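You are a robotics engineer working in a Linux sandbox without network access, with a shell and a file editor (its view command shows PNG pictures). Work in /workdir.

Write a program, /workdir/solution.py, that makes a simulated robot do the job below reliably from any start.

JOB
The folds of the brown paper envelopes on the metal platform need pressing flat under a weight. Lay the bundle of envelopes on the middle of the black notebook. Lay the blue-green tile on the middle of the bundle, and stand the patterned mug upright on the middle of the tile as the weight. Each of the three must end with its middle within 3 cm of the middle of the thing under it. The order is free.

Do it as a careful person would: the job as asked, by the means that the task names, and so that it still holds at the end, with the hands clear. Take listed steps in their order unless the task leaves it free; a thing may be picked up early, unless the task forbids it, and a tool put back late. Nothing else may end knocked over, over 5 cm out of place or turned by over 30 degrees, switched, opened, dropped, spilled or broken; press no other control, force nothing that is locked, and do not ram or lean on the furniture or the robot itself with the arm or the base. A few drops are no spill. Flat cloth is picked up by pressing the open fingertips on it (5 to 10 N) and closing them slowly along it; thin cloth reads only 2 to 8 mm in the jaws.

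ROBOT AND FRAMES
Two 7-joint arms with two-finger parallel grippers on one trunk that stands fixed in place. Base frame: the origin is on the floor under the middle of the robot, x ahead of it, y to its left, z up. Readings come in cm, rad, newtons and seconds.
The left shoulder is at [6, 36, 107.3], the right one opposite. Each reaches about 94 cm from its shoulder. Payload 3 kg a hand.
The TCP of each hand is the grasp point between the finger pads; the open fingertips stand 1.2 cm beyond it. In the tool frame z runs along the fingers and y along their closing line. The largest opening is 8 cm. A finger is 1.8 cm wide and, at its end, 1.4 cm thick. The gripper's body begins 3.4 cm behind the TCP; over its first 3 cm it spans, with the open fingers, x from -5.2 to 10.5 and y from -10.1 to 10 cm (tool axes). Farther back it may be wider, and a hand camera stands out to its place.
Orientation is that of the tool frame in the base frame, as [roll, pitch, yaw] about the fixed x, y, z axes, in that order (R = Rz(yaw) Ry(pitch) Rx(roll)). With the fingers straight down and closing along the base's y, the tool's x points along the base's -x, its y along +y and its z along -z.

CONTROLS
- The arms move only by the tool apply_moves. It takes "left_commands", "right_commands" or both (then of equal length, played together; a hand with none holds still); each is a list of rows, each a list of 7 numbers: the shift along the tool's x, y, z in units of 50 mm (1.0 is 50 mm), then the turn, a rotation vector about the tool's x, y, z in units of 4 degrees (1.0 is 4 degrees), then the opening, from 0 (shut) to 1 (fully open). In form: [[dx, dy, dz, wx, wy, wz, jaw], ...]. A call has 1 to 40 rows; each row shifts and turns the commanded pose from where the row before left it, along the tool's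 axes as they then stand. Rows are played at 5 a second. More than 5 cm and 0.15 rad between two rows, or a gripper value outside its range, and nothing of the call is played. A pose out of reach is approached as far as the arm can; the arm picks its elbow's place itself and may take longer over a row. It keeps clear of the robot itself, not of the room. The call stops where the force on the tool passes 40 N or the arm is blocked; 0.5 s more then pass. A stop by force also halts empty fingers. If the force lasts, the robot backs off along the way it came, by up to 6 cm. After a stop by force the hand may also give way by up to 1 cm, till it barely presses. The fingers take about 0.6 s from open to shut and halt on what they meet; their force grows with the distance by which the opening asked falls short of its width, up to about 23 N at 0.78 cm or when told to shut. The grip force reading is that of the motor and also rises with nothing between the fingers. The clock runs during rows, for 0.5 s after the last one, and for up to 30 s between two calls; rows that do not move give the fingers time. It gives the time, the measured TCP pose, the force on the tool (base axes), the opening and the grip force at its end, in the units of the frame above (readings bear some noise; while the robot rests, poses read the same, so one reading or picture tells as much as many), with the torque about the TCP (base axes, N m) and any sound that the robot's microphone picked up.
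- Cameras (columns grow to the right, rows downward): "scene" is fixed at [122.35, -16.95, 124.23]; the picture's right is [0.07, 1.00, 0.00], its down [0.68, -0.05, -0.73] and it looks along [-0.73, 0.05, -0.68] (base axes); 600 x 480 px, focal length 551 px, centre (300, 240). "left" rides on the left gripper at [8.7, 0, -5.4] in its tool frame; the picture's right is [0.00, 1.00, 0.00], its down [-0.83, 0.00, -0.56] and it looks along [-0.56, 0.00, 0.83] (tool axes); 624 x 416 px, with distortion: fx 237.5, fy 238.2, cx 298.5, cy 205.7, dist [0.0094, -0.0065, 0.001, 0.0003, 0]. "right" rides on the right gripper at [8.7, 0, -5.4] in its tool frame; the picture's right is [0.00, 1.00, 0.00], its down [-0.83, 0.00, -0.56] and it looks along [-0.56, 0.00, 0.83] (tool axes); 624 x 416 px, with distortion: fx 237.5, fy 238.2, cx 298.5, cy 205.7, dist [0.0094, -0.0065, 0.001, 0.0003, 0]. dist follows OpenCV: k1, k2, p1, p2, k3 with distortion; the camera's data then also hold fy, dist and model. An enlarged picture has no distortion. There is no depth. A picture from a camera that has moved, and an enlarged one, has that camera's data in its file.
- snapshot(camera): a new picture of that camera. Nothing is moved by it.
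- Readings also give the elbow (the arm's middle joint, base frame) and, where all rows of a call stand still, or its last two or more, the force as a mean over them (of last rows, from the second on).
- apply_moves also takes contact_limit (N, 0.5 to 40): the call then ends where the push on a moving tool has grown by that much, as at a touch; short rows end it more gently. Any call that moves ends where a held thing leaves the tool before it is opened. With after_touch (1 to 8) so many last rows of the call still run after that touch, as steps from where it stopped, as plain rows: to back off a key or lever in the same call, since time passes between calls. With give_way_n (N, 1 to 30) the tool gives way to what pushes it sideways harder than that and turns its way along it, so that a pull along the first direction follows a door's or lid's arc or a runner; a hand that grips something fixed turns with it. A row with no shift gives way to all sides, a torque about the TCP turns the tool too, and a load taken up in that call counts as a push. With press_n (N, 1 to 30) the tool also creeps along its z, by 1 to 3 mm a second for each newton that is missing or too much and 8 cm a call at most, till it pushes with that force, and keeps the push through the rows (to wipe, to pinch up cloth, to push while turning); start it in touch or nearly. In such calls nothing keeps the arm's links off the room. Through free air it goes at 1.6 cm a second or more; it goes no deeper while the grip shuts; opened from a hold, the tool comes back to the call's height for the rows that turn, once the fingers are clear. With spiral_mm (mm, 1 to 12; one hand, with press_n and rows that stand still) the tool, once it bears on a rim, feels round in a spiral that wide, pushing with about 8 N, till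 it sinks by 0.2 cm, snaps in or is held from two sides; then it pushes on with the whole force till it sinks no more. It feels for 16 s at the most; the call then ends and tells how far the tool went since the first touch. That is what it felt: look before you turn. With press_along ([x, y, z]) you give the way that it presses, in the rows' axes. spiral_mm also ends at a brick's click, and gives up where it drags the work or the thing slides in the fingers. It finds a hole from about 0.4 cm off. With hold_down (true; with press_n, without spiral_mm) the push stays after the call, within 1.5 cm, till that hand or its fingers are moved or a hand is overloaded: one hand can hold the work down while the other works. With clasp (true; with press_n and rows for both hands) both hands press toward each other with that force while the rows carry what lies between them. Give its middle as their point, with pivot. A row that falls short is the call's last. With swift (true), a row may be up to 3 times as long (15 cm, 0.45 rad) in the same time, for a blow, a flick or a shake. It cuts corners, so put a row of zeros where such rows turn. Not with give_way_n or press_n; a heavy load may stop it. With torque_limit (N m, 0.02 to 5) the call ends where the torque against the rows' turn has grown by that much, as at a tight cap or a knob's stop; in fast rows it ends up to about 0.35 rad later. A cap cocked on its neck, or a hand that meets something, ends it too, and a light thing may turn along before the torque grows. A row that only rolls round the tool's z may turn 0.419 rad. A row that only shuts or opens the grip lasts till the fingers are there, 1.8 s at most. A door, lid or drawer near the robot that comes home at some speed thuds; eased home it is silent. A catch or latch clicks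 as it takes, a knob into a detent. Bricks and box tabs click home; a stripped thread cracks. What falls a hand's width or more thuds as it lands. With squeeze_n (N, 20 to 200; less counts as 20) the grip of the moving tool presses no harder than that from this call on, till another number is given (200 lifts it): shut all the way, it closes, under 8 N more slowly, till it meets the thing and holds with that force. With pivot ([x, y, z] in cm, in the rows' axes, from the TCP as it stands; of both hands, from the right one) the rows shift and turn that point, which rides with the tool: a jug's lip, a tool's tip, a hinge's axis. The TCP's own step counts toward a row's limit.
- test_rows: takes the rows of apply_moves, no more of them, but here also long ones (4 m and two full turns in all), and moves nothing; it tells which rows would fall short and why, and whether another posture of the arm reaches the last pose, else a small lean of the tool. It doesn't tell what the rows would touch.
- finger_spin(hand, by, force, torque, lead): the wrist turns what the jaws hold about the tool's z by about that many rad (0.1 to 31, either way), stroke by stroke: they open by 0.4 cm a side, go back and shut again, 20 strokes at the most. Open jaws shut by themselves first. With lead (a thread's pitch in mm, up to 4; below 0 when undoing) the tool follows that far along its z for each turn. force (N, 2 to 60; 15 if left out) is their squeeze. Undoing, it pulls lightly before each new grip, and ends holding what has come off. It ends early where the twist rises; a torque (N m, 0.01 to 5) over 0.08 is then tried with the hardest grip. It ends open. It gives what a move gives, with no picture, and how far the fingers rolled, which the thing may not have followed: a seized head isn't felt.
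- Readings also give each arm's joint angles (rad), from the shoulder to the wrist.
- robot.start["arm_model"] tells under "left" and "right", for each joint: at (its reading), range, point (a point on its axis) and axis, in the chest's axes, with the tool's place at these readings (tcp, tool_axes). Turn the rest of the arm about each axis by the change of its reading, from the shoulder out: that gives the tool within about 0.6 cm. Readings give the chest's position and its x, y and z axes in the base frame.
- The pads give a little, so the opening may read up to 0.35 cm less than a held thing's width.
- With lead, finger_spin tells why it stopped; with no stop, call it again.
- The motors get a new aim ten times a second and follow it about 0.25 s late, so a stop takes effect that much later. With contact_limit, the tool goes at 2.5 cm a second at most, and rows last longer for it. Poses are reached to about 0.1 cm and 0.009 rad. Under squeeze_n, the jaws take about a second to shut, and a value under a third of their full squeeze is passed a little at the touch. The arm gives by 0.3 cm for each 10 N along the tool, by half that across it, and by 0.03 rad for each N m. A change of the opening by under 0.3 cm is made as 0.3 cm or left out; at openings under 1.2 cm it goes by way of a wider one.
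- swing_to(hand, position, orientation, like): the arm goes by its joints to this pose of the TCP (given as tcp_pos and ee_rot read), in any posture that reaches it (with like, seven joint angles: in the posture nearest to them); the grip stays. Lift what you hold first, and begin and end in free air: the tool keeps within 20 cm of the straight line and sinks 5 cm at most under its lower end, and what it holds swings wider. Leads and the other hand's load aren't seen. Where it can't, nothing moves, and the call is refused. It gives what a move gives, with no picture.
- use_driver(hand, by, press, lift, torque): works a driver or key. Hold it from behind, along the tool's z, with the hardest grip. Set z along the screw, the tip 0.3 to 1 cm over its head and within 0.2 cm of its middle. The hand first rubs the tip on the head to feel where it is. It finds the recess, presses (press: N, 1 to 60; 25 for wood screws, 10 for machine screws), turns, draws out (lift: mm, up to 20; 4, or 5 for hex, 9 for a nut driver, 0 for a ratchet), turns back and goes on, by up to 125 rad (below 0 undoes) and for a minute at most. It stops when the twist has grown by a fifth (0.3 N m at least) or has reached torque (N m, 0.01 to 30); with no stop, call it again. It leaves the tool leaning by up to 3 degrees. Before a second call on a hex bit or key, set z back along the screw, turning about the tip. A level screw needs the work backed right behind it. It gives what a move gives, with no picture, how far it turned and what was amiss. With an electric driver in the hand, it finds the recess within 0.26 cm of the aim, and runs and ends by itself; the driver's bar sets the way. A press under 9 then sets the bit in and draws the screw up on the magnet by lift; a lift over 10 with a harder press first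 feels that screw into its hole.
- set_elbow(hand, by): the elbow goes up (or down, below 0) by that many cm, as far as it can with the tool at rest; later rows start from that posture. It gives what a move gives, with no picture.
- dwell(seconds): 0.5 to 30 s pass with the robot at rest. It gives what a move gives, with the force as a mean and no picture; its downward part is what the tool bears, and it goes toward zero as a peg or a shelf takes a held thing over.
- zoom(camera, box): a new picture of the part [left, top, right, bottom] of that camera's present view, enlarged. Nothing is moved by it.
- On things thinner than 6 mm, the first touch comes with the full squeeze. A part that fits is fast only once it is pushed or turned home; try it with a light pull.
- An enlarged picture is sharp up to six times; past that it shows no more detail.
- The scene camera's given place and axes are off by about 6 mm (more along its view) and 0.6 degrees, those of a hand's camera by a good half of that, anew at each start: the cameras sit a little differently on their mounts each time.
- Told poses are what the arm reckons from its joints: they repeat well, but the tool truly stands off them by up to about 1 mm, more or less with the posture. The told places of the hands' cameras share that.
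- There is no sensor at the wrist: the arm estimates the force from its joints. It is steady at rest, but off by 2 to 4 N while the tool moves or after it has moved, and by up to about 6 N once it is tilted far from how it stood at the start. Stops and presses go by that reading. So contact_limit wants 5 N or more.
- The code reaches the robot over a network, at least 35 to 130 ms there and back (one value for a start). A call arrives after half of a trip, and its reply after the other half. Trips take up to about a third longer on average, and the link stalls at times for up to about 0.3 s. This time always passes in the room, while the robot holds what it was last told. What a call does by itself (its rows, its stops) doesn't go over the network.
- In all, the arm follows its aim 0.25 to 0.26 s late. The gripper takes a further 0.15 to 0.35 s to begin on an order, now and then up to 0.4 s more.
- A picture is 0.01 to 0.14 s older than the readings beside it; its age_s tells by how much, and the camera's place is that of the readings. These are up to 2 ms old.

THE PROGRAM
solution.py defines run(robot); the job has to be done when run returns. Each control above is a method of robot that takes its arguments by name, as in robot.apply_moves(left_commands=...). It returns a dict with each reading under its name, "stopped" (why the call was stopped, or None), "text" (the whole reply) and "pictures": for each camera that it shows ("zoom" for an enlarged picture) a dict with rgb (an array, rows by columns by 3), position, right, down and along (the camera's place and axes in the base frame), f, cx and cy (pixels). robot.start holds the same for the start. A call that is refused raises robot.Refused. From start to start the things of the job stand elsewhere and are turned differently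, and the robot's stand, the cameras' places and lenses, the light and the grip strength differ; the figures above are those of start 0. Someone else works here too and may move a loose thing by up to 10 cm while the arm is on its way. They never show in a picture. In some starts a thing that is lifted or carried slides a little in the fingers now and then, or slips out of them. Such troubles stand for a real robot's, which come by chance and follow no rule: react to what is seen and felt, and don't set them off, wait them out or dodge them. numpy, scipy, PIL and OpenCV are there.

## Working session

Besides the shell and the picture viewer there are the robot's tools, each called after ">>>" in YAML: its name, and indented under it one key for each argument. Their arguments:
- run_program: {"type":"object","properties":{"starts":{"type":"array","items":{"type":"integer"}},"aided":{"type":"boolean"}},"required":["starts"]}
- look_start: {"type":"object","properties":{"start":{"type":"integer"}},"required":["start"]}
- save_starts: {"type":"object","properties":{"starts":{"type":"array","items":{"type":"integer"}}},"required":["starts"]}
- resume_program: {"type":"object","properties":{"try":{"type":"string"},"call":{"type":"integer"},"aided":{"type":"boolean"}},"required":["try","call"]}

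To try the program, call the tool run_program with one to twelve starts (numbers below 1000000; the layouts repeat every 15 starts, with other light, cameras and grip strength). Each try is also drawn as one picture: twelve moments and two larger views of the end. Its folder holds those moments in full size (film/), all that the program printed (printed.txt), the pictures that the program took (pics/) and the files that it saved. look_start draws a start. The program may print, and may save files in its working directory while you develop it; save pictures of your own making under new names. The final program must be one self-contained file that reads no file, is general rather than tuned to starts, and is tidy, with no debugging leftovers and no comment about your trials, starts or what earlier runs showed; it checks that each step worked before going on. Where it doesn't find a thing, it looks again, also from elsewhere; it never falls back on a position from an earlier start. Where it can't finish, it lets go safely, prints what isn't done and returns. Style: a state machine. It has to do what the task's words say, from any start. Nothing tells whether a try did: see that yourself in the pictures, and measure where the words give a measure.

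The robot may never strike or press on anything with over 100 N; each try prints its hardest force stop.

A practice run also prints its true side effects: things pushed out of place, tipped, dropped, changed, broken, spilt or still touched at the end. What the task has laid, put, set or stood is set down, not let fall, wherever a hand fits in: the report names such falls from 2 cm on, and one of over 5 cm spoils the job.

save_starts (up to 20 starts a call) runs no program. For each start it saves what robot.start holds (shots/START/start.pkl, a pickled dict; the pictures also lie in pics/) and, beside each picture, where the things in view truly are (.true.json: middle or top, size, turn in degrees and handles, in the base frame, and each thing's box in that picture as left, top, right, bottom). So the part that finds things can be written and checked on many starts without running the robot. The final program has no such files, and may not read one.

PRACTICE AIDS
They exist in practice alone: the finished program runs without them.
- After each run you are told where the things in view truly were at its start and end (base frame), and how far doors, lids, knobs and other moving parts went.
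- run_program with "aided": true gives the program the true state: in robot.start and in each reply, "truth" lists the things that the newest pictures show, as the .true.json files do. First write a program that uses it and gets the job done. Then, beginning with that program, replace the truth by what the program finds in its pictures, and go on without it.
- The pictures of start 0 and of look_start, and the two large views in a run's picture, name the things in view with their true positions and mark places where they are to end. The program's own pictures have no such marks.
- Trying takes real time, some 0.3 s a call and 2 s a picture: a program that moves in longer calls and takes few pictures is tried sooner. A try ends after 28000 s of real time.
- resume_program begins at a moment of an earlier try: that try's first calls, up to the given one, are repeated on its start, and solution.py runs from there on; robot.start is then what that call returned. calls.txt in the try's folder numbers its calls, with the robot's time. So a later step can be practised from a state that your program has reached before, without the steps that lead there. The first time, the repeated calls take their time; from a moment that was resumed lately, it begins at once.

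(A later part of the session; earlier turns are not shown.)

```bash
cd /workdir/dev; cat b_eyes.py
```

```text
# ---------------------------------------------------------------- seeing

RIM_RADIUS = 4.05
BALL = np.vstack([circle(np.cos(a), np.sin(a), 12) for a in np.radians([-90, -60, -30, 0, 30, 60, 90])])
HANDLE_LINE = np.array([[4.6, 0, 8.6], [6.6, 0, 8.6], [7.5, 0, 7.8], [7.65, 0, 6.0], [7.55, 0, 3.8], [6.7, 0, 2.9],
                        [4.6, 0, 2.1]])
HANDLE_PIECES = np.array([(HANDLE_LINE[i:i + 2, None] + 0.52 * BALL).reshape(-1, 3) for i in range(len(HANDLE_LINE) - 1)])
MUG_BODY = np.vstack([circle(MUG_RADIUS - 0.5, 0.0), circle(MUG_RADIUS, SIZE[MUG][2])])
WRIST = lattice(np.linspace(-7, 7, 4), np.linspace(-7, 7, 4), (-10, -17, -24, -31))
PAD_BACK, PAD_END, BLUR = -0.53, 1.03, 0.07
COLOURED = {NOTEBOOK: (0.8, 1.2), BUNDLE: (0.2, 1.2), TILE: (0.8, 0.8)}  # the heights between which a thing shows its colour


class View:
    """A picture of a hand's camera, and where the points of the base frame lie in it."""

    def __init__(self, picture, offset=0.0):
        self.picture = picture
        self.position = picture["position"] + offset
        self.axes = np.array([picture["right"], picture["down"], picture["along"]])
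        self.colour = np.log(cv2.GaussianBlur(picture["rgb"].astype(np.float32), (0, 0), 0.7) + 4)
        self.free = np.ones(self.colour.shape[:2], np.float32)  # 0 where something is in the way
        self.likeness = {}

    def pixels(self, points):
        own = (points - self.position) @ self.axes.T
        x, y = np.moveaxis(own[..., :2] / np.maximum(own[..., 2:], 0.01), -1, 0)
        k1, k2, p1, p2, k3 = self.picture["dist"]
        square = np.minimum(x * x + y * y, 4.0)
        gain = 1 + square * (k1 + square * (k2 + square * k3))
        x, y = x * gain + 2 * p1 * x * y + p2 * (square + 2 * x * x), y * gain + 2 * p2 * x * y + p1 * (square + 2 * y * y)
        return np.stack([self.picture["cx"] + self.picture["f"] * x, self.picture["cy"] + self.picture["fy"] * y], -1) - 0.5

    def sample(self, image, points):
        """The image's values at a 2-D array of points, and which of them are in plain sight."""
        pixels = self.pixels(points).clip(-9, 9999).astype(np.float32)
        return (cv2.remap(image, pixels, None, cv2.INTER_LINEAR, borderMode=cv2.BORDER_REPLICATE),
                cv2.remap(self.free, pixels, None, cv2.INTER_LINEAR) > 0.99)

    def distance(self, points):
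        return np.linalg.norm(points - self.position, axis=-1)

    def hide(self, points, margin):
        """Leave out what lies behind the hull of these points, and a margin in pixels round it."""
        points = points[(points - self.position) @ self.axes[2] > 1.0]
        if len(points):
            hull = cv2.convexHull(self.pixels(points).round().astype(np.int32))
            cv2.fillConvexPoly(self.free, hull, 0)
            cv2.polylines(self.free, [hull], True, 0, 2 * margin)

    def platform_colour(self, platform):
        colours, seen = self.sample(self.colour, plane(platform, *SIZE[PLATFORM][:2], 0.5))
        colours = colours[seen]
        return np.median(colours[colours[:, 1] >= np.percentile(colours[:, 1], 70)], 0)

    def rate_colours(self, reference):
        """Rate each pixel from -1 to 1 for each flat thing, by its colour beside that of the platform."""
        red, green, blue = np.moveaxis(self.colour - reference, -1, 0)
        greenness = (green - red - 0.2) / 0.2
        ratings = {TILE: greenness, BUNDLE: (red - blue + 0.2 * np.maximum(green, -0.4) - 0.14) / 0.13,
                   NOTEBOOK: np.minimum((blue - red - 0.22 * green - 0.24) / 0.14, -1.5 * greenness)}
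        self.likeness = {name: rating.clip(-1, 1) for name, rating in ratings.items()}


def plane(frame, length, width, cell):
    """A grid of points round a frame's origin; its columns run along x and its rows along y."""
    xs, ys = (cell * np.arange(-int(side / 2 / cell), int(side / 2 / cell) + 1) for side in (length, width))
    return carry_points(frame, np.stack(np.broadcast_arrays(xs[None], ys[:, None], 0.0), -1))


def unit(vectors):
    return vectors / np.linalg.norm(vectors, axis=-1, keepdims=True)


def along_line(line, spacing):
    """Points spread along a line of straight pieces, and the line's direction at each."""
    points, directions = [], []
    for start, end in zip(line, line[1:]):
        count = int(np.linalg.norm(end - start) / spacing) + 1
        points.append(start + np.outer((np.arange(count) + 0.5) / count, end - start))
        directions.append(np.tile(unit(end - start), (count, 1)))
    return np.vstack(points), np.vstack(directions)


def grain(image, floor):
    """Each pixel's edge as a complex number: twice the gradient's angle, and a strength that nears 1 over `floor`."""
    gradient = (cv2.Sobel(image, -1, 1, 0) + 1j * cv2.Sobel(image, -1, 0, 1)) / 8
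    return (gradient ** 2).sum(-1) / ((np.abs(gradient) ** 2).sum(-1) + floor ** 2)


def correlate(image, kernel):
    return cv2.filter2D(image.astype(np.float32), -1, kernel.astype(np.float32), borderType=cv2.BORDER_CONSTANT)


def rectangle_kernel(name, turn, cell):
    length, width, _ = SIZE[name]
    points = plane(pose(yaw=-turn), *[np.hypot(length, width) + cell] * 2, cell)
    return np.clip(0.5 - box_distance(points, length / 2, width / 2) / cell, 0, 1) * cell ** 2


def peak(scores, grid):
    index = np.unravel_index(scores.argmax(), scores.shape)
    return scores[index], grid[index]


def find_edges(view, image, points, directions, reach):
    """Where the image drops on the way out across an outline that runs counter-clockwise as it is seen.

    Returns the points that have a clear edge within reach, the ways out, the offsets along them and weights.
    """
    outward = unit(np.cross(directions, view.position - points))
    offsets = np.linspace(-1.25 * reach, 1.25 * reach, 61)
    profiles, seen = view.sample(image, points[:, None] + offsets[:, None] * outward[:, None])
    step = np.r_[np.ones(6), 0, -np.ones(6)] / 6
    drops = ndimage.correlate1d(profiles, step, mode="nearest") * ndimage.minimum_filter1d(seen, 13, mode="constant")
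    # Of several drops, the outline's is the one with the most of the thing before it and the least after it.
    filled = np.cumsum(profiles * seen, 1) / 12
    best = (drops + np.where(drops > 0, filled - filled.max(1, keepdims=True), -np.inf)).argmax(1)
    clear = drops[np.arange(len(best)), best] > 0.6
    return points[clear], outward[clear], offsets[best[clear]], (20 / view.distance(points[clear])) ** 4


def fit_edges(edges, middle, stiffness, tolerance):
    """The shift, and the turn about the upright through `middle`, that take an outline onto its edges."""
    points, outward, offsets, weights = (np.concatenate(part) for part in zip(*edges))
    rows = np.column_stack([outward, np.cross(points - middle, outward)[:, 2]])
    motion, trust = np.zeros(4), weights
    for _ in range(6):
        motion = np.linalg.solve(rows.T * trust @ rows + np.diag(stiffness), rows.T * trust @ offsets)
        trust = weights / (1 + ((rows @ motion - offsets) / tolerance) ** 2)
    return motion[:3], motion[3]


def mount_offset(tool, pictures, openings):
    """How far a hand's camera sits off its told place, in the tool's axes.

    What differs between two pictures with different openings are the fingers, whose places are known.
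    """
    first, second = (View(picture) for picture in pictures)
    change = first.colour - second.colour
    fingers = np.minimum(np.linalg.norm(change - np.median(change, (0, 1)), axis=-1) / 0.3 - 1, 1).astype(np.float32)
    outlines = []
    for opening, side in itertools.product(openings, (1, -1)):
        front, inner = FINGER_HALF_WIDTH, opening / 2 - BLUR
        line = np.array([[front, inner + 1.0, PAD_END], [front, inner, PAD_END], [-front, inner, PAD_END],
                         [-front, inner, PAD_BACK], [-front, inner + 0.6, PAD_BACK]]) * [1, side, 1]
        outlines.append(along_line(carry_points(tool, line[::side]), 0.1))
    points, directions = (np.vstack(part) for part in zip(*outlines))
    offset = np.zeros(3)
    for reach in (0.9, 0.5, 0.3, 0.2):
        edges = find_edges(View(pictures[0], offset), fingers, points, directions, reach)
        offset -= fit_edges([edges], tool[:3, 3], (1, 1, 1, 1e9), reach / 5)[0]
    return offset @ tool[:3, :3]


def level_of_best_match(views, frame):
    """The height at which the two cameras' pictures agree over the largest area."""
    greys = [cv2.GaussianBlur(view.colour[..., 1], (0, 0), 1.3) for view in views]
    grid = plane(frame, 90, 110, 0.5)

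    def area(z):
        (first, seen_first), (second, seen_second) = (view.sample(grey, grid + z * UP) for view, grey in zip(views, greys))
        first, second = (image - cv2.GaussianBlur(image, (0, 0), 4) for image in (first, second))
        match = cv2.GaussianBlur(2 * first * second, (0, 0), 3) / cv2.GaussianBlur(first ** 2 + second ** 2 + 1e-3, (0, 0), 3)
        return np.sum(np.maximum(match - 0.5, 0) * seen_first * seen_second)

    return max(np.arange(35.0, 80.0, 0.5), key=area)


def search_platform(views):
    """The pose of the platform's top, known by the ribs along it, or None."""
    frame, cell = pose((55, 0, 0)), 0.25
    grid = plane(shifted(frame, level_of_best_match(views, frame) * UP), 110, 130, cell)
    ribs = []
    for view in views:
        colours, seen = view.sample(view.colour, grid)
        ribs.append(ndimage.gaussian_filter(grain(colours, 0.04) * seen, 3)[::4, ::4])
    best = (0.0, None, None)
    for yaw in np.radians(np.arange(-180, 0, 1.5)):
        across = np.max([(-rib * np.exp(-2j * yaw)).real for rib in ribs], 0)
        score, middle = peak(correlate(np.maximum(across - 0.3, 0), rectangle_kernel(PLATFORM, yaw, 4 * cell)), grid[::4, ::4])
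        if score > best[0]:
            best = (score, middle, yaw)
    DEBUG['platform'] = best[0]
    return pose(best[1], yaw=best[2]) if best[0] > 100 else None


class Eyes:
    """Finds the platform and the things on it with the hands' cameras."""

    def __init__(self, arms):
        self.arms = arms
        self.mount = {hand: np.zeros(3) for hand in HANDS}
        self.platform = None
        self.references = []  # the platform's colour in each camera
        self.things = {}

    def calibrate(self):
        openings, pictures = [], []
        for opening in (1.5, JAW_MAX):
            self.arms.set_jaws(HANDS, opening)
            self.arms.hold_still(HANDS, 2)
            openings.append({hand: self.arms.width(hand) for hand in HANDS})
            pictures.append({hand: self.arms.picture(hand) for hand in HANDS})
        for hand in HANDS:
            self.mount[hand] = mount_offset(self.arms.tool(hand), [each[hand] for each in pictures],
                                            [each[hand] for each in openings])

    def views(self):
        """New pictures of both cameras, with the hands left out."""
        views = []
        for hand in HANDS:
            view = View(self.arms.picture(hand), self.arms.tool(hand)[:3, :3] @ self.mount[hand])
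            for other in HANDS:
                parts = [finger_points(self.arms.width(other), side) for side in (1, -1)] + [GRIPPER_BODY]
                for part in parts + ([GRIPPER_CAMERA, WRIST] if other != hand else []):
                    view.hide(carry_points(self.arms.tool(other), part), 5)
            views.append(view)
        return views

    def find_platform(self):
        views = self.views()
        self.platform = search_platform(views)
        if self.platform is not None:
            self.references = [view.platform_colour(self.platform) for view in views]
        return self.platform is not None

    def look(self, names=STACK, closely=STACK):
        """Find things from the top one down, as each may hide the next. Returns the names of those seen."""
        views, seen = self.views(), set()
        for view, reference in zip(views, self.references):
            view.rate_colours(reference)
        for name in reversed(STACK):
            if name in names:
                place = self.find_mug(views) if name == MUG else self.find_flat(name, views, name in closely)
                if place is not None:
                    self.things[name] = place
                    seen.add(name)
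            for view in views:
                for part in self.solids(name):
                    view.hide(part, 1)
        for name in STACK:
            if name in seen:
                self.things[name] = self.resting(name, self.things[name][:3, 3], yaw_of(self.things[name]))
        return seen

    def resting(self, name, position, yaw):
        return at_rest(name, *position[:2], yaw, self.things, self.platform[2, 3])

    def solids(self, name):
        if name not in self.things:
            return []
        if name == MUG:
            parts = [MUG_BODY, *HANDLE_PIECES]
        else:
            parts = [np.vstack([body_points(name), body_points(name) + SIZE[name][2] * UP])]
        return [carry_points(self.things[name], part) for part in parts]

    def search_grid(self, z, cell, margin):
        """A level grid over the platform and a margin round it, and each point's distance outside the platform."""
        length, width, _ = SIZE[PLATFORM]
        grid = plane(self.platform, length + 2 * margin, width + 2 * margin, cell)
        outside = box_distance(local_points(self.platform, grid), length / 2, width / 2)
        return grid + (z - self.platform[2, 3]) * UP, outside

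    def find_flat(self, name, views, closely):
        z = self.things[name][2, 3] if name in self.things else self.platform[2, 3]
        for _ in range(2):
            place = self.search_flat(name, views, z + SIZE[name][2])
            if place is None or abs(place[2, 3] - z) < 0.5:
                break
            z = place[2, 3]
        if place is not None and (closely or place is not self.things.get(name)):
            for reach in (1.2, 0.7, 0.4):
                shift, turn = fit_edges(self.flat_edges(name, place, views, reach), place[:3, 3], (0.05, 0.05, 1e9, 2), reach / 4)
                place = self.resting(name, place[:3, 3] + shift, yaw_of(place) + turn)
        return place

    def search_flat(self, name, views, z, cell=0.4):
        """The place at which a flat thing covers the most of its colour, or None if too little of that shows."""
        grid, outside = self.search_grid(z, cell, 9)
        samples = [view.sample(view.likeness[name], grid) for view in views]
        seen = np.any([seen for _, seen in samples], 0)
        evidence = seen * np.max([np.where(seen, likeness, -1) for likeness, seen in samples], 0)
        evidence = np.minimum(evidence, np.where(outside < 1, 1, 0.1))
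        matches = [(*peak(correlate(evidence, rectangle_kernel(name, turn, cell)) * (outside < 0), grid), turn)
                   for turn in np.radians(np.arange(0, 180, 5))]
        score, middle, turn = max(matches, key=lambda match: match[0])
        length, width, _ = SIZE[name]

        def share(image, place):
            inside = np.clip(0.5 - box_distance(local_points(place, grid), length / 2, width / 2) / cell, 0, 1)
            return np.sum(image * inside) * cell ** 2 / (length * width)

        best, before = pose(middle, yaw=yaw_of(self.platform) + turn), self.things.get(name)
        score = share(evidence, best)
        clear = score > max(0.1, 0.4 * share(seen, best))
        DEBUG[name] = np.array([score, share(seen, best)] + ([] if before is None else [share(evidence, before), share(seen, before)]))
        if before is not None:
            support = share(evidence, before)
            if not clear or score - support < max(0.08, 0.2 * score):
                return before if support > max(0.03, 0.2 * share(seen, before)) else None
            best = best @ pose(yaw=np.pi * (best[:3, 0] @ before[:3, 0] < 0))
        return self.resting(name, middle, yaw_of(best)) if clear else None

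    @staticmethod
    def flat_edges(name, place, views, reach):
        low, high = COLOURED[name]
        top = carry_points(place, corners(name, high, 0.1))
        points, directions = along_line(np.vstack([top, top[0]]), 0.4)
        edges = []
        for view in views:
            side_shows = np.sum(np.cross(directions, place[:3, 2]) * (view.position - points), 1) > 0
            outline = points - np.outer(side_shows, (high - low) * place[:3, 2])
            edges.append(find_edges(view, view.likeness[name], outline, directions, reach))
        return edges

    def find_mug(self, views):
        """The mug's pose from the nearest view that shows its rim, or None."""
        found = []
        for view in views:
            _, middle = max((self.search_rim(view, self.platform[2, 3] + rise) for rise in (0, 1.2, 2.4, 3.5)),
                            key=lambda match: match[0])
            score, middle = self.search_rim(view, self.resting(MUG, middle, 0.0)[2, 3])
            DEBUG.setdefault('rim', []).append((score, middle, view.distance(middle)))
            if score > 0.5:
                found.append((view, self.resting(MUG, middle, 0.0)))
        if not found:
            return None
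        _, place = min(found, key=lambda match: match[0].distance(match[1][:3, 3]))
        bearings = np.radians(np.arange(0, 360, 5))
        DEBUG['each'] = [(self.handle_scores(*match, bearings), local_points(match[1], match[0].position)) for match in found]
        scores = sum(d[0] for d in DEBUG['each'])
        DEBUG['handle'] = scores
        if scores.max() > 0.5:
            return place @ pose(yaw=bearings[scores.argmax()])
        return place @ pose(yaw=yaw_of(self.things[MUG])) if MUG in self.things else None

    @staticmethod
    def edges_without_ribs(view, grid, cell):
        """The edges on a grid whose rows run along the platform, less those that run on along a row."""
        colours, seen = view.sample(view.colour, grid)
        edges, seen = grain(colours, 0.025), ndimage.binary_erosion(seen)
        ribs = ndimage.median_filter(np.minimum(edges.real, 0), (1, int(12 / cell)))
        return (edges - ribs) * seen, seen

    def search_rim(self, view, foot_z, cell=0.2):
        """How well a ring of edges fits the rim of a mug that stands at this height, and where."""
        grid, outside = self.search_grid(foot_z + SIZE[MUG][2], cell, 5)
        colours, seen = view.sample(view.colour, grid)
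        edges = grain(colours, 0.025) * ndimage.binary_erosion(seen)
        spots = plane(np.eye(4), 2 * MUG_RADIUS + 1, 2 * MUG_RADIUS + 1, cell)
        ring = np.clip(2 - np.abs(np.hypot(spots[..., 0], spots[..., 1]) - RIM_RADIUS) / cell, 0, 1)
        angle = 2 * np.arctan2(spots[..., 1], spots[..., 0])
        scores = correlate(edges.real, ring * np.cos(angle)) + correlate(edges.imag, ring * np.sin(angle))
        return peak(scores / ring.sum() * (outside < 0), grid)

    def handle_scores(self, view, place, bearings, cell=0.15):
        """For each bearing, how well the edges in the picture follow the outline of a handle that points that way."""
        frame = pose(carry_points(place, (0, 0, HANDLE_LINE[0, 2])), yaw=yaw_of(self.platform))
        grid, eye = plane(frame, 30, 30, cell), local_points(frame, view.position)
        edges, seen = self.edges_without_ribs(view, grid, cell)

        def silhouette(parts):
            mask = np.zeros(seen.shape, np.float32)
            for part in parts:
                own = local_points(frame, part)
                cells = (eye + (own - eye) * eye[2] / (eye[2] - own[:, 2:]))[:, :2] / cell + len(mask) // 2
                cv2.fillConvexPoly(mask, cv2.convexHull(cells.round().astype(np.int32)), 1)
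            return mask

        seen &= ndimage.maximum_filter(silhouette([carry_points(place, MUG_BODY)]), 5) == 0
        scores = []
        for bearing in bearings:
            mask = silhouette(carry_points(place @ pose(yaw=bearing), HANDLE_PIECES))
            outline = grain(cv2.GaussianBlur(mask, (0, 0), 0.7)[..., None], 0.3) * seen
            length = np.abs(outline).sum() * cell
            scores.append(((edges * outline.conj()).real.sum() * cell - 0.1 * length) / np.sqrt(length + 4))
        return np.array(scores)


DEBUG = {}
```

```bash
cd /workdir/dev; cat c_arms.py d_plan.py
```

```text
# ---------------------------------------------------------------- arms

ROW_SHIFT, ROW_TURN, MAX_ROWS = 5.0, np.radians(4), 40
FAST, CAREFUL, CREEP = 3.0, 0.5, 0.15  # cm a row
TOUCH_FORCE = 7.0


class Arms:
    """Moves the hands to poses and keeps the newest readings."""

    def __init__(self, robot):
        self.robot = robot
        self.readings = robot.start
        self.opening = {hand: min(self.width(hand), JAW_MAX) for hand in HANDS}

    def tool(self, hand):
        return pose(self.readings[hand + "_tcp_pos"], *self.readings[hand + "_ee_rot"])

    def width(self, hand):
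        return self.readings[hand + "_gripper_width"]

    def force(self, hand):
        return np.array(self.readings[hand + "_ft_force"])

    def picture(self, camera):
        return self.robot.snapshot(camera=camera)["pictures"][camera]

    def follow(self, paths, **options):
        """Play each hand's list of poses, from the first on. True if nothing stopped it."""
        rows = {hand: [[*(local_points(a, b[:3, 3]) / ROW_SHIFT).tolist(),
                        *(turn_between(a, b) / ROW_TURN).tolist(), self.opening[hand] / JAW_MAX]
                       for a, b in zip(path, path[1:])] for hand, path in paths.items()}
        for first in range(0, max(map(len, rows.values())), MAX_ROWS):
            commands = {hand + "_commands": rows[hand][first:first + MAX_ROWS] for hand in rows}
            self.readings = self.robot.apply_moves(**commands, **options)
            if self.readings["stopped"]:
                return False
        return True

    def go(self, targets, step=FAST, **options):
        """Move hands straight to poses, turning the way their wrists allow. True if they got there."""
        def coordinates(hand, tool):
            roll, pitch, yaw = Rotation.from_matrix(tool[:3, :3]).as_euler("xyz")
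            easy = easy_heading(hand, tool[:3, 3])
            return np.array([*tool[:3, 3], roll % (2 * np.pi), pitch, easy + wrap(yaw - easy)])

        ends = {hand: (coordinates(hand, self.tool(hand)), coordinates(hand, target))
                for hand, target in targets.items()}
        count = max(int(max(np.linalg.norm((b - a)[:3]) / step, np.abs(b - a)[3:].sum() / 0.13)) + 1
                    for a, b in ends.values())
        paths = {hand: [pose(c[:3], *c[3:]) for c in np.linspace(a, b, count + 1)]
                 for hand, (a, b) in ends.items()}
        return self.follow(paths, **options) and self.shortfall(targets) < 0.7

    def shortfall(self, targets):
        return max(np.linalg.norm(self.tool(hand)[:3, 3] - target[:3, 3])
                   + 5 * max(np.linalg.norm(turn_between(self.tool(hand), target)) - 0.03, 0)
                   for hand, target in targets.items())

    def shift(self, hands, shift, step=FAST, **options):
        return self.go({hand: shifted(self.tool(hand), shift) for hand in hands}, step, **options)

    def hold_still(self, hands, rows, **options):
        return self.follow({hand: [self.tool(hand)] * (rows + 1) for hand in hands}, **options)

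    def set_jaws(self, hands, opening):
        self.opening.update({hand: opening for hand in hands})
        self.hold_still(hands, 5)

    def lower(self, targets, beyond=0.0):
        """Creep down to the targets, and at most `beyond` them, until a touch.

        A touch well above them counts only if it repeats. Returns the hands' height over the targets.
        """
        def height():
            return min(self.tool(hand)[2, 3] - target[2, 3] for hand, target in targets.items())

        for _ in range(3):
            before = height()
            self.go({hand: shifted(target, -beyond * UP) for hand, target in targets.items()},
                    CREEP, contact_limit=TOUCH_FORCE)
            if not self.readings["stopped"] or height() < 0.35 or height() > before - 0.15:
                break
        return height()

    def pivot(self):
        """The point between the hands, as apply_moves takes it."""
        return (local_points(self.tool("right"), self.tool("left")[:3, 3]) / 2).tolist()

    def squeeze(self):
        """The force with which the hands press toward each other."""
        line = self.tool("left")[:3, 3] - self.tool("right")[:3, 3]
        return (self.force("left") - self.force("right")) @ line / np.linalg.norm(line) / 2

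    def span(self):
        return np.linalg.norm(self.tool("left")[:3, 3] - self.tool("right")[:3, 3])

    def move_load(self, hands, start, end, step, **options):
        """Take what the hands hold from one of its poses to another. True if nothing stopped it."""
        count = int(max(np.linalg.norm(end[:3, 3] - start[:3, 3]) / step,
                        np.linalg.norm(turn_between(start, end)) / (0.06 * step))) + 1
        middle = np.mean([self.tool(hand)[:3, 3] for hand in hands], 0)
        paths = {}
        for hand in hands:
            tool = self.tool(hand)
            grip = np.linalg.inv(start) @ shifted(tool, middle - tool[:3, 3])
            paths[hand] = [blend(start, end, share) @ grip for share in np.linspace(0, 1, count + 1)]
        if len(hands) == 2:
            options["pivot"] = self.pivot()
        return self.follow(paths, **options)


# ---------------------------------------------------------------- planning

CORNER_OPENING, CORNER_GAP = 3.0, 0.7
MUG_OPENING, MUG_GRIP_DEPTH, MUG_LEAN = 3.2, 2.3, np.radians(6.5)
TIP_CLEARANCE = 0.12
CARRY_CLEARANCE = {BUNDLE: 0.9, TILE: 0.9, MUG: 1.0}
LEAST_ROOM, LEAST_REACH = 0.25, 1.5


@dataclass
class Grip:
    """How a thing is held: tool poses in the thing's frame, when holding and when open round it."""
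    holding: dict
    around: dict
    opening: float
    cost: float


@dataclass
class Plan:
    """One thing to be carried, or slid along the platform, from its place to a goal."""
    name: str
    grip: Grip
    start: np.ndarray
    goal: np.ndarray
    carry_z: float = 0.0
    score: float = 0.0
    hands: tuple = field(init=False)

    def __post_init__(self):
        self.hands = tuple(self.grip.holding)

    def raised(self, place):
        return pose((*place[:2, 3], self.carry_z), yaw=yaw_of(place))


def tips_at(point, heading, lean, tool_x=0.0):
    """Tool pose with the fingertips' line at `tool_x` over a point and their lowest edge at its height."""
    tool = tool_down((0, 0, 0), heading, lean)
    tool[:3, 3] = point - tool[:3, :3] @ [tool_x, 0, TIP]
    tool[2, 3] = point[2] + TIP * np.cos(lean) + FINGER_HALF_WIDTH * abs(np.sin(lean))
    return tool


def bundle_grips():
    """Each hand straddles one of two opposite corners, so that the pads bear on the sides."""
    for corner, lean in itertools.product(corners(BUNDLE, TIP_CLEARANCE), np.radians([8, 16])):
        holding, around = {}, {}
        for hand in HANDS:
            apex = corner * [SIDE[hand], SIDE[hand], 1]
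            outward = np.sign(apex) * [1, 1, 0] / np.sqrt(2)
            heading = np.arctan2(outward[1], outward[0])
            holding[hand] = tips_at(apex - outward * CORNER_OPENING / 2, heading, lean, -FINGER_HALF_WIDTH)
            around[hand] = shifted(holding[hand], outward * CORNER_GAP * np.sqrt(2))
        yield Grip(holding, around, CORNER_OPENING, 2 * lean)


def tile_grips():
    for hand, offset, heading, lean in itertools.product(HANDS, (0, -2, 2), (0, np.pi), np.radians([0, 10, 20, -10])):
        tool = {hand: tips_at(np.array([offset, 0, TIP_CLEARANCE]), heading, lean)}
        yield Grip(tool, tool, JAW_MAX, 0.4 * abs(offset) + 2 * abs(lean) + 0.5 * (lean < 0))


def mug_grips():
    """One finger inside the rim and one outside; the lean makes the mug hang upright."""
    for hand, bearing, way in itertools.product(HANDS, np.radians(np.arange(70, 291, 22)), (1, -1)):
        wall = pose(yaw=bearing) @ pose((MUG_RADIUS - 0.3, 0, SIZE[MUG][2]), pitch=MUG_LEAN)
        tool = {hand: wall @ tool_down((0, 0, -MUG_GRIP_DEPTH), way * np.pi / 2)}
        yield Grip(tool, tool, MUG_OPENING, 0.3 * abs(bearing - np.pi))


def sliding_grips(name):
    """Fingertips on top of a flat thing, to either side of its middle."""
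    for hand, heading, lean in itertools.product(HANDS, np.arange(4) * np.pi / 2, np.radians([0, 15])):
        tool = {hand: tips_at(np.array([0, 0, SIZE[name][2]]), heading, lean)}
        yield Grip(tool, tool, SIZE[name][1] / 2, 2 * lean)


GRIPS = {BUNDLE: list(bundle_grips()), TILE: list(tile_grips()), MUG: list(mug_grips())}


class Planner:
    """Chooses grips and goals that the arms reach and that keep clear of the other things."""

    def __init__(self, platform, things, name):
        self.platform, self.name, self.place = platform, name, things[name]
        self.others = {other: place for other, place in things.items() if other != name}
        self.body = body_points(name)

    def resting(self, x, y, yaw):
        return at_rest(self.name, x, y, yaw, self.others, self.platform[2, 3])

    def ease(self, grip, places):
        """How well the hands fit round the thing at these places; -inf if they do not."""
        points = hand_points(grip.opening)
        room = reach = np.inf
        for place in places:
            tools = {hand: place @ tool for hand, tool in grip.around.items()}
            if len(tools) == 2 and tools["left"][1, 3] - tools["right"][1, 3] < 9:
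                return -np.inf
            for hand, tool in tools.items():
                reach = min(reach, reach_margin(hand, tool))
                room = min(room, clearance(carry_points(tool, points), self.others))
            if room < LEAST_ROOM or reach < LEAST_REACH:
                return -np.inf
        return 1.5 * min(room, 2.0) + 0.5 * min(reach, 5.0) + 0.03 * min(reach, 20.0) - grip.cost

    def best_ease(self, place):
        return max(self.ease(grip, [place]) for grip in GRIPS[self.name])

    def goals_on(self, base):
        """Poses on the middle of the thing below, each with the cost of lying that way."""
        x, y = base[:2, 3]
        for turn in np.radians(np.arange(-180, 180, 10)):
            yaw = yaw_of(base) + turn
            if self.name == MUG:
                # Both the cup's axis and the middle of cup and handle end near the tile's middle.
                yield self.resting(x - 0.8 * np.cos(yaw), y - 0.8 * np.sin(yaw), yaw), 0.3 * abs(np.sin(turn))
            else:
                yield self.resting(x, y, yaw), (1.5 * abs(np.sin(turn)) if self.name == TILE else 0.0)

    def goals_aside(self):
        """Free poses on the bare platform, the roomiest first."""
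        spots = []
        for spot, turn in itertools.product(lattice(np.arange(-28, 29, 4), (-6, -3, 0, 3, 6), [0]), (0, 0.6, -0.6)):
            goal = pose(carry_points(self.platform, spot), yaw=yaw_of(self.place) + turn)
            room = min(clearance(carry_points(goal, self.body), self.others), clearance(goal[None, :3, 3], self.others))
            if room > 1.0:
                spots.append((goal, 0.03 * apart(goal, self.place) - 0.5 * min(room, 4.0)))
        return sorted(spots, key=lambda spot: spot[1])[:25]

    def carry(self, goals, grips=None):
        """The best way to carry the thing to one of the goals, or None."""
        grips = [grip for grip in grips or GRIPS[self.name] if self.ease(grip, [self.place]) > -np.inf]
        flats = [carry_points(place, corners(other, SIZE[other][2]))[:, 2].max()
                 for other, place in self.others.items() if other != MUG]
        carry_z = max(self.place[2, 3], *flats) + CARRY_CLEARANCE[self.name]
        best = None
        for goal, cost in goals:
            turn = abs(wrap(yaw_of(goal) - yaw_of(self.place)))
            if turn > np.radians(100):
                continue
            ends = [pose((*place[:2, 3], carry_z), yaw=yaw_of(place)) for place in (self.place, goal)]
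            way = [blend(*ends, share) for share in np.linspace(0, 1, 7)]
            room = min(clearance(carry_points(place, self.body), self.others) for place in way[1:])
            if room < LEAST_ROOM:
                continue
            for grip in grips:
                score = self.ease(grip, [goal, self.place, *way[1:]]) + min(room, 2.0) - cost - 0.4 * turn
                if score > (best.score if best else -np.inf):
                    best = Plan(self.name, grip, self.place, goal, carry_z, score)
        return best

    def slide(self):
        """The best short slide along the platform after which the thing can be gripped, or None."""
        def room_at(place):
            level = pose((*place[:2, 3], self.platform[2, 3]), yaw=yaw_of(place))
            return clearance(carry_points(level, self.body), self.others)

        options = []
        for length, direction, turn in itertools.product((2, 3.5, 5, 7, 10, 14), np.radians(np.arange(0, 360, 30)),
                                                         np.radians([0, 15, -15])):
            x, y = self.place[:2, 3] + length * np.array([np.cos(direction), np.sin(direction)])
            goal = pose((x, y, self.platform[2, 3]), yaw=yaw_of(self.place) + turn)
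            spot = local_points(self.platform, goal[:3, 3])
            if box_distance(spot, *np.array(SIZE[PLATFORM][:2]) / 2) > -6.0 or room_at(goal) < 0.5:
                continue
            way = [room_at(blend(self.place, goal, share)) for share in (0.15, 0.3, 0.5, 0.75)]
            if min(way) >= min(room_at(self.place), 0.5) - 0.05:
                options.append((self.best_ease(goal) - 0.2 * length - 2 * abs(turn) - 0.05 * abs(spot[1]), goal))
        for score, goal in sorted(options, key=lambda option: -option[0])[:10]:
            way = [blend(self.place, goal, share) for share in (0, 0.5, 1)]
            ease, grip = max(((self.ease(grip, way), grip) for grip in sliding_grips(self.name)), key=lambda e: e[0])
            if score + ease > -np.inf:
                return Plan(self.name, grip, self.place, goal)
        return None
```

```bash
cd /workdir/dev; cat e_job.py z_debug.py b_aided.py
```

```text
# ---------------------------------------------------------------- the job

GOOD_OFFSET, FAIR_OFFSET, ALLOWED_OFFSET = 1.6, 2.5, 3.0
TRAVEL_HEIGHT, HOVER_HEIGHT = 19.0, 3.5
CLASP_FORCE, SLIDE_FORCE = 11.0, 8.0
MAX_TRIES, MAX_STATES = 8, 200


class Job:
    """The state machine. Each state is a method that returns the next one, or None at the end."""

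    def __init__(self, robot):
        self.arms = Arms(robot)
        self.eyes = Eyes(self.arms)
        self.plan = None
        self.load = None  # the pose of the thing in the hands, while there is one
        self.span = 0.0
        self.tries = dict.fromkeys(STACK, 0)
        self.trouble = "too many steps were needed"

    def run(self):
        state = self.find_platform
        for _ in range(MAX_STATES):
            try:
                state = state()
            except self.arms.robot.Refused as refusal:
                print("A move was refused:", refusal)
                state = self.set_down if self.load is not None and state != self.set_down else self.withdraw
            if state is None:
                return
        self.give_up()

    # ---- states

    def find_platform(self):
        """Look at the space ahead of the robot, from further places if need be."""
        for ahead, aside in ((50, 22), (42, 30), (58, 18)):
            self.arms.go({hand: tool_down((ahead, aside * SIDE[hand], 96), np.pi, -0.2) for hand in HANDS})
            if self.eyes.find_platform():
                return self.survey
        return self.fail("the platform was not found")

    def survey(self):
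        """Find all four things from above the platform, from further places if need be."""
        for spread, back, height in ((17, 10, 36), (21, 4, 32), (15, 16, 31), (25, 10, 39)):
            self.arms.go({hand: self.viewpoint(hand, spread, back, height) for hand in HANDS})
            missing = set(STACK) - self.eyes.look(STACK)
            if not missing:
                return self.choose
        return self.fail("not found: " + ", ".join(sorted(missing)))

    def choose(self):
        """Plan the next step for the lowest thing that is not yet where it belongs."""
        things = self.eyes.things
        name = next((name for name in STACK[1:] if not self.in_place(name)), None)
        if name is None:
            return self.finish
        covers = self.lying_on(name) or [other for other in self.lying_on(self.below(name)) if other == MUG != name]
        self.tries[name] += 1
        if self.tries[name] > MAX_TRIES:
            return self.fail(f"the {name} could not be put in place")
        planner = Planner(self.eyes.platform, things, covers[-1] if covers else name)
        goals = planner.goals_aside() if covers else planner.goals_on(things[self.below(name)])
        self.plan = planner.carry(goals)
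        if not self.plan and planner.name != MUG and planner.best_ease(planner.place) == -np.inf:
            self.plan = planner.slide()
        if not self.plan and planner.name != MUG:
            planner = Planner(self.eyes.platform, things, MUG)
            self.plan = planner.carry(planner.goals_aside())
        return self.approach if self.plan else self.fail(f"there is no room to move the {name}")

    def approach(self):
        """Hover over the grip and look again from close by, until the thing stays where it was seen."""
        plan, arms = self.plan, self.arms
        idle = [hand for hand in HANDS if hand not in plan.hands]
        if idle:
            arms.go({hand: self.lookout(hand) for hand in idle})
        arms.opening.update(dict.fromkeys(plan.hands, plan.grip.opening))
        if not arms.go({hand: self.at_travel_height(tool) for hand, tool in self.open_poses().items()}):
            return self.withdraw
        for height in (HOVER_HEIGHT + 4, HOVER_HEIGHT, HOVER_HEIGHT):
            if not self.confirm(plan.hands):
                return self.withdraw
            depth = MUG_GRIP_DEPTH if plan.name == MUG else 0.0
            if not arms.go(self.open_poses(height + depth), 1.5):
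                return self.withdraw
        if not self.confirm(plan.hands):
            return self.withdraw
        return self.grip if plan.carry_z else self.slide

    def grip(self):
        """Come down round the thing and take hold of it."""
        plan, arms = self.plan, self.arms
        free = TIP + MUG_GRIP_DEPTH if plan.name == MUG else SIZE[plan.name][2]
        arms.go(self.open_poses(free + 0.7), 1.0)
        arms.go(self.open_poses(free + 0.5), CAREFUL)
        if plan.name == MUG:
            if arms.lower(self.open_poses()) > 0.5:
                return self.withdraw
        else:
            rise = arms.lower(self.open_poses(), 0.4)
            if rise > 0.35:
                return self.withdraw
            arms.go(self.open_poses(max(rise + 0.05, -0.1)), CAREFUL)
        if plan.name == BUNDLE:
            self.clasp()
        else:
            arms.set_jaws(plan.hands, SIZE[TILE][1] - 1.2 if plan.name == TILE else 0.0)
        if not self.holding():
            return self.release
        self.load = plan.start
        return self.carry

    def carry(self):
        """Lift the thing just clear of the others and take it over its goal in short legs."""
        plan = self.plan
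        if not self.move_load(plan.raised(plan.start), CAREFUL):
            return self.set_down
        for _ in range(20):
            self.follow_goal()
            over_goal = plan.raised(plan.goal)
            way = max(apart(self.load, over_goal), 10 * np.linalg.norm(turn_between(self.load, over_goal)))
            if way < 0.3:
                break
            if not self.move_load(blend(self.load, over_goal, min(1.0, 9.0 / way)), 1.0):
                break
        return self.set_down

    def set_down(self):
        """Lower the thing until it bears on what is under it."""
        if self.holding():
            rest = at_rest(self.plan.name, *self.load[:2, 3], yaw_of(self.load), self.eyes.things, self.eyes.platform[2, 3])
            drop = self.load[2, 3] - rest[2, 3]
            self.arms.lower({hand: shifted(self.arms.tool(hand), -drop * UP) for hand in self.plan.hands}, 1.5)
        return self.release

    def release(self):
        plan, arms = self.plan, self.arms
        self.load = None
        if plan.name == BUNDLE:
            arms.go({hand: shifted(arms.tool(hand) @ pose((1.2, 0, 0)), 0.3 * UP) for hand in HANDS}, 0.3)
        else:
            arms.set_jaws(plan.hands, plan.grip.opening)
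        return self.withdraw

    def slide(self):
        """Draw a flat thing to a place with room for the fingers, with the fingertips on top of it."""
        plan, arms = self.plan, self.arms
        arms.go(self.open_poses(0.8), 1.0)
        if abs(arms.lower(self.open_poses(), 0.8)) < 0.6:
            arms.shift(plan.hands, -0.2 * UP, CREEP)
            arms.move_load(plan.hands, plan.start, plan.goal, 0.4, press_n=SLIDE_FORCE)
        return self.withdraw

    def withdraw(self):
        self.lift_hands()
        return self.survey

    def finish(self):
        print("Done; offsets in cm:", ", ".join(f"{name} {self.offset(name):.1f}" for name in STACK[1:]))

    def give_up(self):
        if self.load is not None:
            self.set_down()
            self.release()
        self.lift_hands()
        undone = [name for name in STACK[1:] if not self.offset(name) < ALLOWED_OFFSET]
        print(f"Stopped: {self.trouble}. Not seen in place: {', '.join(undone) or 'nothing'}.")

    # ---- what the states share

    def fail(self, trouble):
        self.trouble = trouble
        return self.give_up

    @staticmethod
    def below(name):
        return STACK[STACK.index(name) - 1]

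    def lying_on(self, name):
        things = self.eyes.things
        return [other for other in STACK[STACK.index(name) + 1:]
                if len(overlap(other, things[other], name, things[name]))]

    def offset(self, name):
        """How far a thing's middle is from that of the thing that belongs under it."""
        things, below = self.eyes.things, self.below(name)
        if name not in things or below not in things or things[name][2, 2] < np.cos(0.09):
            return np.inf
        middles = [things[name]]
        if name == MUG:
            middles.append(things[MUG] @ pose(((HANDLE_REACH - MUG_RADIUS) / 2, 0, 0)))
        return max(apart(middle, things[below]) for middle in middles)

    def in_place(self, name):
        settled = name == MUG or self.lying_on(name) or self.tries[name] >= MAX_TRIES - 2
        return self.offset(name) < (FAIR_OFFSET if settled else GOOD_OFFSET)

    def viewpoint(self, hand, spread, back, height):
        """A pose from which a hand's camera looks down on its half of the platform."""
        platform = self.eyes.platform
        position = carry_points(platform, (-SIDE[hand] * spread, 8.0 - back, height - 3.0))
        return tool_down(position, yaw_of(platform) - np.pi / 2, -0.2)

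    def lookout(self, hand):
        """A pose out of the other arm's way, with the camera turned to the platform."""
        position = np.array([48.0, 46.0 * SIDE[hand], self.eyes.platform[2, 3] + 32.0])
        away = position - self.eyes.platform[:3, 3]
        return tool_down(position, np.arctan2(away[1], away[0]), 0.25)

    def at_travel_height(self, tool):
        return shifted(tool, max(self.eyes.platform[2, 3] + TRAVEL_HEIGHT - tool[2, 3], 0.0) * UP)

    def lift_hands(self):
        if self.eyes.platform is None:
            return
        low = [hand for hand in HANDS if self.arms.tool(hand)[2, 3] < self.eyes.platform[2, 3] + TRAVEL_HEIGHT - 1]
        if low:
            self.arms.go({hand: self.arms.tool(hand) @ pose((0, 0, -1.5)) for hand in low}, CAREFUL)
            self.arms.shift(low, 2.5 * UP, 0.8)
            self.arms.go({hand: self.at_travel_height(self.arms.tool(hand)) for hand in low})

    def open_poses(self, height=0.0):
        """The planned poses of the open hands round the thing, raised along its own z."""
        raised = self.plan.start @ pose((0, 0, height))
        return {hand: raised @ tool for hand, tool in self.plan.grip.around.items()}

    def confirm(self, hands):
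        """Look again and aim at the thing anew. False if it is lost or something has been moved."""
        plan, before = self.plan, dict(self.eyes.things)
        seen = self.eyes.look(STACK, close=hands)
        if plan.name not in seen or any(apart(before[name], self.eyes.things[name]) > 1.8 for name in seen):
            return False
        plan.start = self.eyes.things[plan.name]
        return True

    def clasp(self):
        """Close the hands on the bundle's corners till they press on it."""
        arms, grip = self.arms, self.plan.grip
        closer = {hand: shifted(arms.tool(hand), 0.8 * self.plan.start[:3, :3]
                                @ (grip.holding[hand] - grip.around[hand])[:3, 3]) for hand in HANDS}
        arms.go(closer, 0.2, contact_limit=TOUCH_FORCE)
        for _ in range(3):
            arms.hold_still(HANDS, 8, clasp=True, press_n=CLASP_FORCE, pivot=arms.pivot())
            if arms.squeeze() > 0.6 * CLASP_FORCE:
                break
        self.span = np.linalg.norm((grip.holding["left"] - grip.holding["right"])[:3, 3])

    def holding(self):
        arms, name = self.arms, self.plan.name
        if name == BUNDLE:
            return arms.squeeze() > 4.0 and abs(arms.span() - self.span) < 1.2
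        width = arms.width(self.plan.hands[0])
        return abs(width - SIZE[TILE][1]) < 0.45 if name == TILE else 0.15 < width < 1.3

    def move_load(self, end, step):
        """One leg of a carry. True if it went through and the thing is still held."""
        hands, arms = self.plan.hands, self.arms
        options = dict(clasp=True, press_n=CLASP_FORCE) if len(hands) == 2 else {}
        went = arms.move_load(hands, self.load, end, step, **options)
        self.load = end
        return went and self.holding()

    def follow_goal(self):
        """Look at the thing that the load goes onto, and take the goal along if it was moved."""
        below = self.below(self.plan.name)
        before = self.eyes.things[below]
        if apart(before, self.plan.goal) < 1.5 and apart(self.load, before) > 8.0:
            self.eyes.things[self.plan.name] = self.load
            self.eyes.look(STACK[:STACK.index(self.plan.name)], close=())
            self.plan.goal = shifted(self.plan.goal, (self.eyes.things[below] - before)[:3, 3])


def run(robot):
    Job(robot).run()


import pickle, time
np.set_printoptions(precision=2, suppress=True, linewidth=200)
LOG=[]
import builtins
def dprint(*a):
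    with open('trace.txt','a') as f: builtins.print(*a,file=f)
def record(eyes,pics,names,close,before=None):
    r=eyes.arms.readings
    if STATE[0]=='carry' and hasattr(eyes,'truth'): dprint('        true',[(t['centre'],t['tilt']) for k,t in eyes.truth.items() if t['foot_top_z'][0]>58.5 or t['tilt']])
    LOG.append(dict(pics=pics,names=names,close=close,truth=dict(getattr(eyes,'truth',{})),things=dict(eyes.things),before=before,platform=eyes.platform,
        readings={k:v for k,v in r.items() if k not in('pictures','truth')},state=STATE[0]))
STATE=['']
def desc(T): return '(%.1f %.1f %.1f y%.0f t%.0f)'%(*T[:3,3],np.degrees(yaw_of(T)),np.degrees(np.arccos(min(1,abs(T[2,2])))))
def traced(name):
    f=getattr(Job,name)
    def g(self):
        STATE[0]=name; t0=time.process_time()
        n=f(self)
        s='[%s] t=%.0f cpu=%.1f -> %s'%(name,self.arms.readings['t'],time.process_time()-t0,getattr(n,'__name__',None))
        if name=='survey': s+=' '+' '.join(k[0]+desc(v) for k,v in self.eyes.things.items())
        if name=='choose' and self.plan and n==self.approach:
            p=self.plan; s+=' %s %s %s goal%s score %.1f '%(p.name,p.hands,'carry' if p.carry_z else 'SLIDE',desc(p.goal),p.score)+' '.join(desc(p.start@t) for t in p.grip.holding.values())
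        dprint(s)
        return n
    g.__name__=name
    setattr(Job,name,g)
for n in 'find_platform survey choose approach grip carry set_down release slide withdraw'.split(): traced(n)
_follow=Arms.follow
def follow(self,paths,**o):
    ok=_follow(self,paths,**o); r=self.readings
    extra=[l for l in r['text'].split('\n') if not l.startswith(('left_','right_','left joints','right joints','chest','t:','stop'))]
    if STATE[0] in('grip','carry','set_down','slide') or not ok or extra:
        dprint('     ',' | '.join('%s %s F%s w%.2f'%(h[0],r[h+'_tcp_pos'],r[h+'_ft_force'],r[h+'_gripper_width']) for h in paths),('sq %.1f span %.2f'%(self.squeeze(),self.span()) if len(paths)==2 else ''),(r['stopped'] or '')[:110].replace('the force on the tool changed by as much as was asked','TOUCH').split('; the comm')[0],'NOTE '+str(extra) if extra else '')
    return ok
Arms.follow=follow
_go=Arms.go
def go(self,t,*a,**o):
    ok=_go(self,t,*a,**o)
    if not ok and not self.readings['stopped']: dprint('      SHORT',self.shortfall(t),{h:(desc(x),desc(self.tool(h)),self.readings[h+'_joint angles']) for h,x in t.items()})
    return ok
Arms.go=go
def run(robot):
    try: Job(robot).run()
    finally: pickle.dump(LOG,open('log.pkl','wb'))

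TRUE_NAME = {NOTEBOOK: 'notebook', BUNDLE: 'bundle of envelopes', TILE: 'glazed tile', MUG: 'patterned mug', PLATFORM: 'hop-up platform'}
class Eyes:
    def __init__(self, arms):
        self.arms=arms; self.things={}; self.platform=None; self.truth={}
    def shoot(self):
        pics={}
        for cam in ('left','right','scene'):
            r=self.arms.robot.snapshot(camera=cam); pics[cam]=r['pictures'][cam]
            tr=r['truth']
            for t in (tr['things'] if isinstance(tr,dict) else tr): self.truth[t['name']]=t
        return pics
    def find_platform(self):
        pics=self.shoot()
        t=self.truth.get('hop-up platform',dict(centre=(55,-1.4),yaw=-60))
        self.platform=pose((*t['centre'][:2],56.8),yaw=np.radians(t['yaw']))
        record(self,pics,'platform',())
        return True
    def look(self,names,close=None):
        pics=self.shoot()
        t=self.truth.get('hop-up platform')
        if t: self.platform=pose((*t['centre'][:2],56.8),yaw=np.radians(t['yaw']))
        for n in names:
            t=self.truth[TRUE_NAME[n]]; x,y=t['centre'][:2]; yaw=np.radians(t['yaw'])+(np.pi/2 if n==NOTEBOOK else 0)
            if n==MUG: x-=1.95*np.cos(yaw); y-=1.95*np.sin(yaw)
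            elif n in self.things: yaw=yaw_of(self.things[n])+wrap(yaw-yaw_of(self.things[n]),np.pi)
            self.things[n]=at_rest(n,x,y,yaw,self.things,56.8)
        record(self,pics,names,close)
        return set(names)
```

```bash
cd /workdir/dev; cat ds.py evlib.py ev2.py rep2.py show.py; ls /workdir /workdir/tmp | head -80
```

```text
import pickle,glob,sys,numpy as np
sys.path.insert(0,'/workdir/dev')
def runs(): return sorted(glob.glob('/workdir/runs/01[123]_start*'),key=lambda p:int(p.split('start')[1]))
def load(r): return pickle.load(open(r+'/log.pkl','rb'))
def cal(s): return pickle.load(open(glob.glob(f'/workdir/runs/01[45]_start{s}')[0]+'/cal.pkl','rb'))
import sys,time; sys.path.insert(0,'/workdir/dev')
exec(open('/workdir/dev/a_geom.py').read()+open('/workdir/dev/b_eyes.py').read()+open('/workdir/dev/c_arms.py').read())
import ds, pickle
cv2.setNumThreads(1)
np.set_printoptions(precision=2,suppress=True,linewidth=200)
class Fake(Arms):
    def __init__(s): pass
    def set(s,e): s.readings=e['readings']; s.pics=e['pics']
    def picture(s,c): return s.pics[c]
def eyes_for(s):
    arms=Fake(); eyes=Eyes(arms); C=ds.cal(s); arms.set(C[2])
    for c in HANDS:
        eyes.mount[c]=mount_offset(arms.tool(c),[C[i]['pics'][c] for i in (1,2)],[C[i]['readings'][c+'_gripper_width'] for i in (1,2)])
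    return arms,eyes
exec(open('/workdir/dev/evlib.py').read())
from multiprocessing import Pool
def one(s):
    arms,eyes=eyes_for(s); eyes.find_platform(); eyes.platform[2,3]=56.8
    L=ds.load(ds.runs()[s]); out=[]
    for i,e in enumerate(L[1:],1):
        arms.set(e); DEBUG.clear(); t0=time.time()
        if e['state']=='carry':
            held=STACK[len(e['names'])]; eyes.things[held]=e['things'][held]
        closely=STACK if e['state']=='survey' else ()
        if e['state']=='approach':
            m=np.mean([arms.tool(h)[:2,3] for h in e['close']],0)
            closely=[min(STACK[1:],key=lambda n:np.hypot(*(e['things'][n][:2,3]-m))-3*(n==MUG))]
        seen=eyes.look(e['names'],closely)
        row=dict(s=s,i=i,state=e['state'],close=e['close'],t=time.time()-t0,dbg=dict(DEBUG),err={},seen=seen,names=e['names'],things=dict(eyes.things),true=e['things'],tool={h:arms.tool(h) for h in HANDS})
        for n in e['names']:
            if n in eyes.things:
                T=e['things'][n]; d=local_points(T,eyes.things[n][:3,3])
                row['err'][n]=np.r_[d,np.degrees(wrap(yaw_of(eyes.things[n])-yaw_of(T),2*np.pi if n==MUG else np.pi))]
        out.append(row)
    return out
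if __name__=='__main__':
    S=[int(a) for a in sys.argv[1:]] or range(15)
    with Pool(2) as p: out=sum(p.map(one,S,1),[])
    pickle.dump(out,open('/workdir/tmp/ev2.pkl','wb'))
import pickle,numpy as np,sys
np.set_printoptions(precision=2,suppress=True,linewidth=220)
out=pickle.load(open('/workdir/tmp/ev2.pkl','rb'))
print('time',np.mean([r['t'] for r in out]))
def target(r):
    if r['state']!='approach': return None
    m=np.mean([r['tool'][h][:2,3] for h in r['close']],0)
    c=[n for n in r['true'] if n!='notebook']
    return min(c,key=lambda n:np.hypot(*(r['true'][n][:2,3]-m))+(0 if n!='mug' else -3)) 
for n in ('notebook','bundle','tile','mug'):
    for kind in ('survey','target','approach','carry'):
        rows=[r for r in out if n in r['names'] and (('target' if target(r)==n else r['state'])==kind)]
        E=np.array([r['err'][n] for r in rows if n in r['seen']])
        if len(E): print('%-9s%-9s seen %3d/%3d mean'%(n,kind,len(E),len(rows)),E.mean(0),'sd',E.std(0),'max',np.abs(E).max(0))
for r in out:
    for n in [n for n in r['names'] if n in sys.argv[2:]]:
        e=r['err'].get(n); tg=target(r)==n
        if n not in r['seen']:
            if r['state']=='survey' or tg: print('MISS',r['s'],r['i'],r['state'],n,r['dbg'].get(n),[(round(float(a[0]),2),a[1]) for a in r['dbg'].get('rim',[])] if n=='mug' else '')
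        elif np.hypot(*e[:2])>float(sys.argv[1]) or abs(e[3])>(15 if n=='mug' else 4):
            print('ERR ',r['s'],r['i'],r['state'],'T' if tg else ' ',n,e,r['dbg'].get(n),([(round(float(a[0]),2),round(a[2])) for a in r['dbg'].get('rim',[])],r['dbg']['handle'].max()) if n=='mug' else '')
exec(open('/workdir/dev/evlib.py').read())
# args: s,i,cam,name
ims=[]
for a in sys.argv[1:]:
    s,i,c,n=a.split(','); s=int(s); i=int(i)
    arms,eyes=eyes_for(s); eyes.find_platform(); eyes.platform[2,3]=56.8
    e=ds.load(ds.runs()[s])[i]; arms.set(e); eyes.things=dict(e['things'])
    v=eyes.views()[c=='r']; v.rate_colours(eyes.references[c=='r'])
    n={'n':NOTEBOOK,'b':BUNDLE,'t':TILE}[n]
    for o in STACK[STACK.index(n)+1:]:
        for p in eyes.solids(o): v.hide(p,3)
    im=v.picture['rgb'].copy(); lk=((v.likeness[n]+1)*127).astype('u1')[...,None].repeat(3,2); lk[v.free==0]=(60,60,140)
    for z,col in ((0,(255,0,0)),(SIZE[n][2],(0,255,0))):
        P=carry_points(e['things'][n],body_points(n)+z*UP); P=P[(P-v.position)@v.axes[2]>1]
        for p in v.pixels(P):
            for m in (im,lk): cv2.circle(m,tuple(p.round().astype(int).tolist()),1,col,-1)
    ims.append(np.vstack([im[:340],lk[:340]]))
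while len(ims)%3: ims.append(ims[0]*0)
cv2.imwrite('/workdir/tmp/m1.png',np.vstack([np.hstack(ims[i:i+3]) for i in range(0,len(ims),3)])[...,::-1])
/workdir:
dev
m0.png
m1.png
pics
runs
shots
solution.py
start0
tmp
v.png

/workdir/tmp:
col.pkl
ev2.pkl
ev3.pkl
m1.png
m2.png
mount.pkl
px.pkl
```

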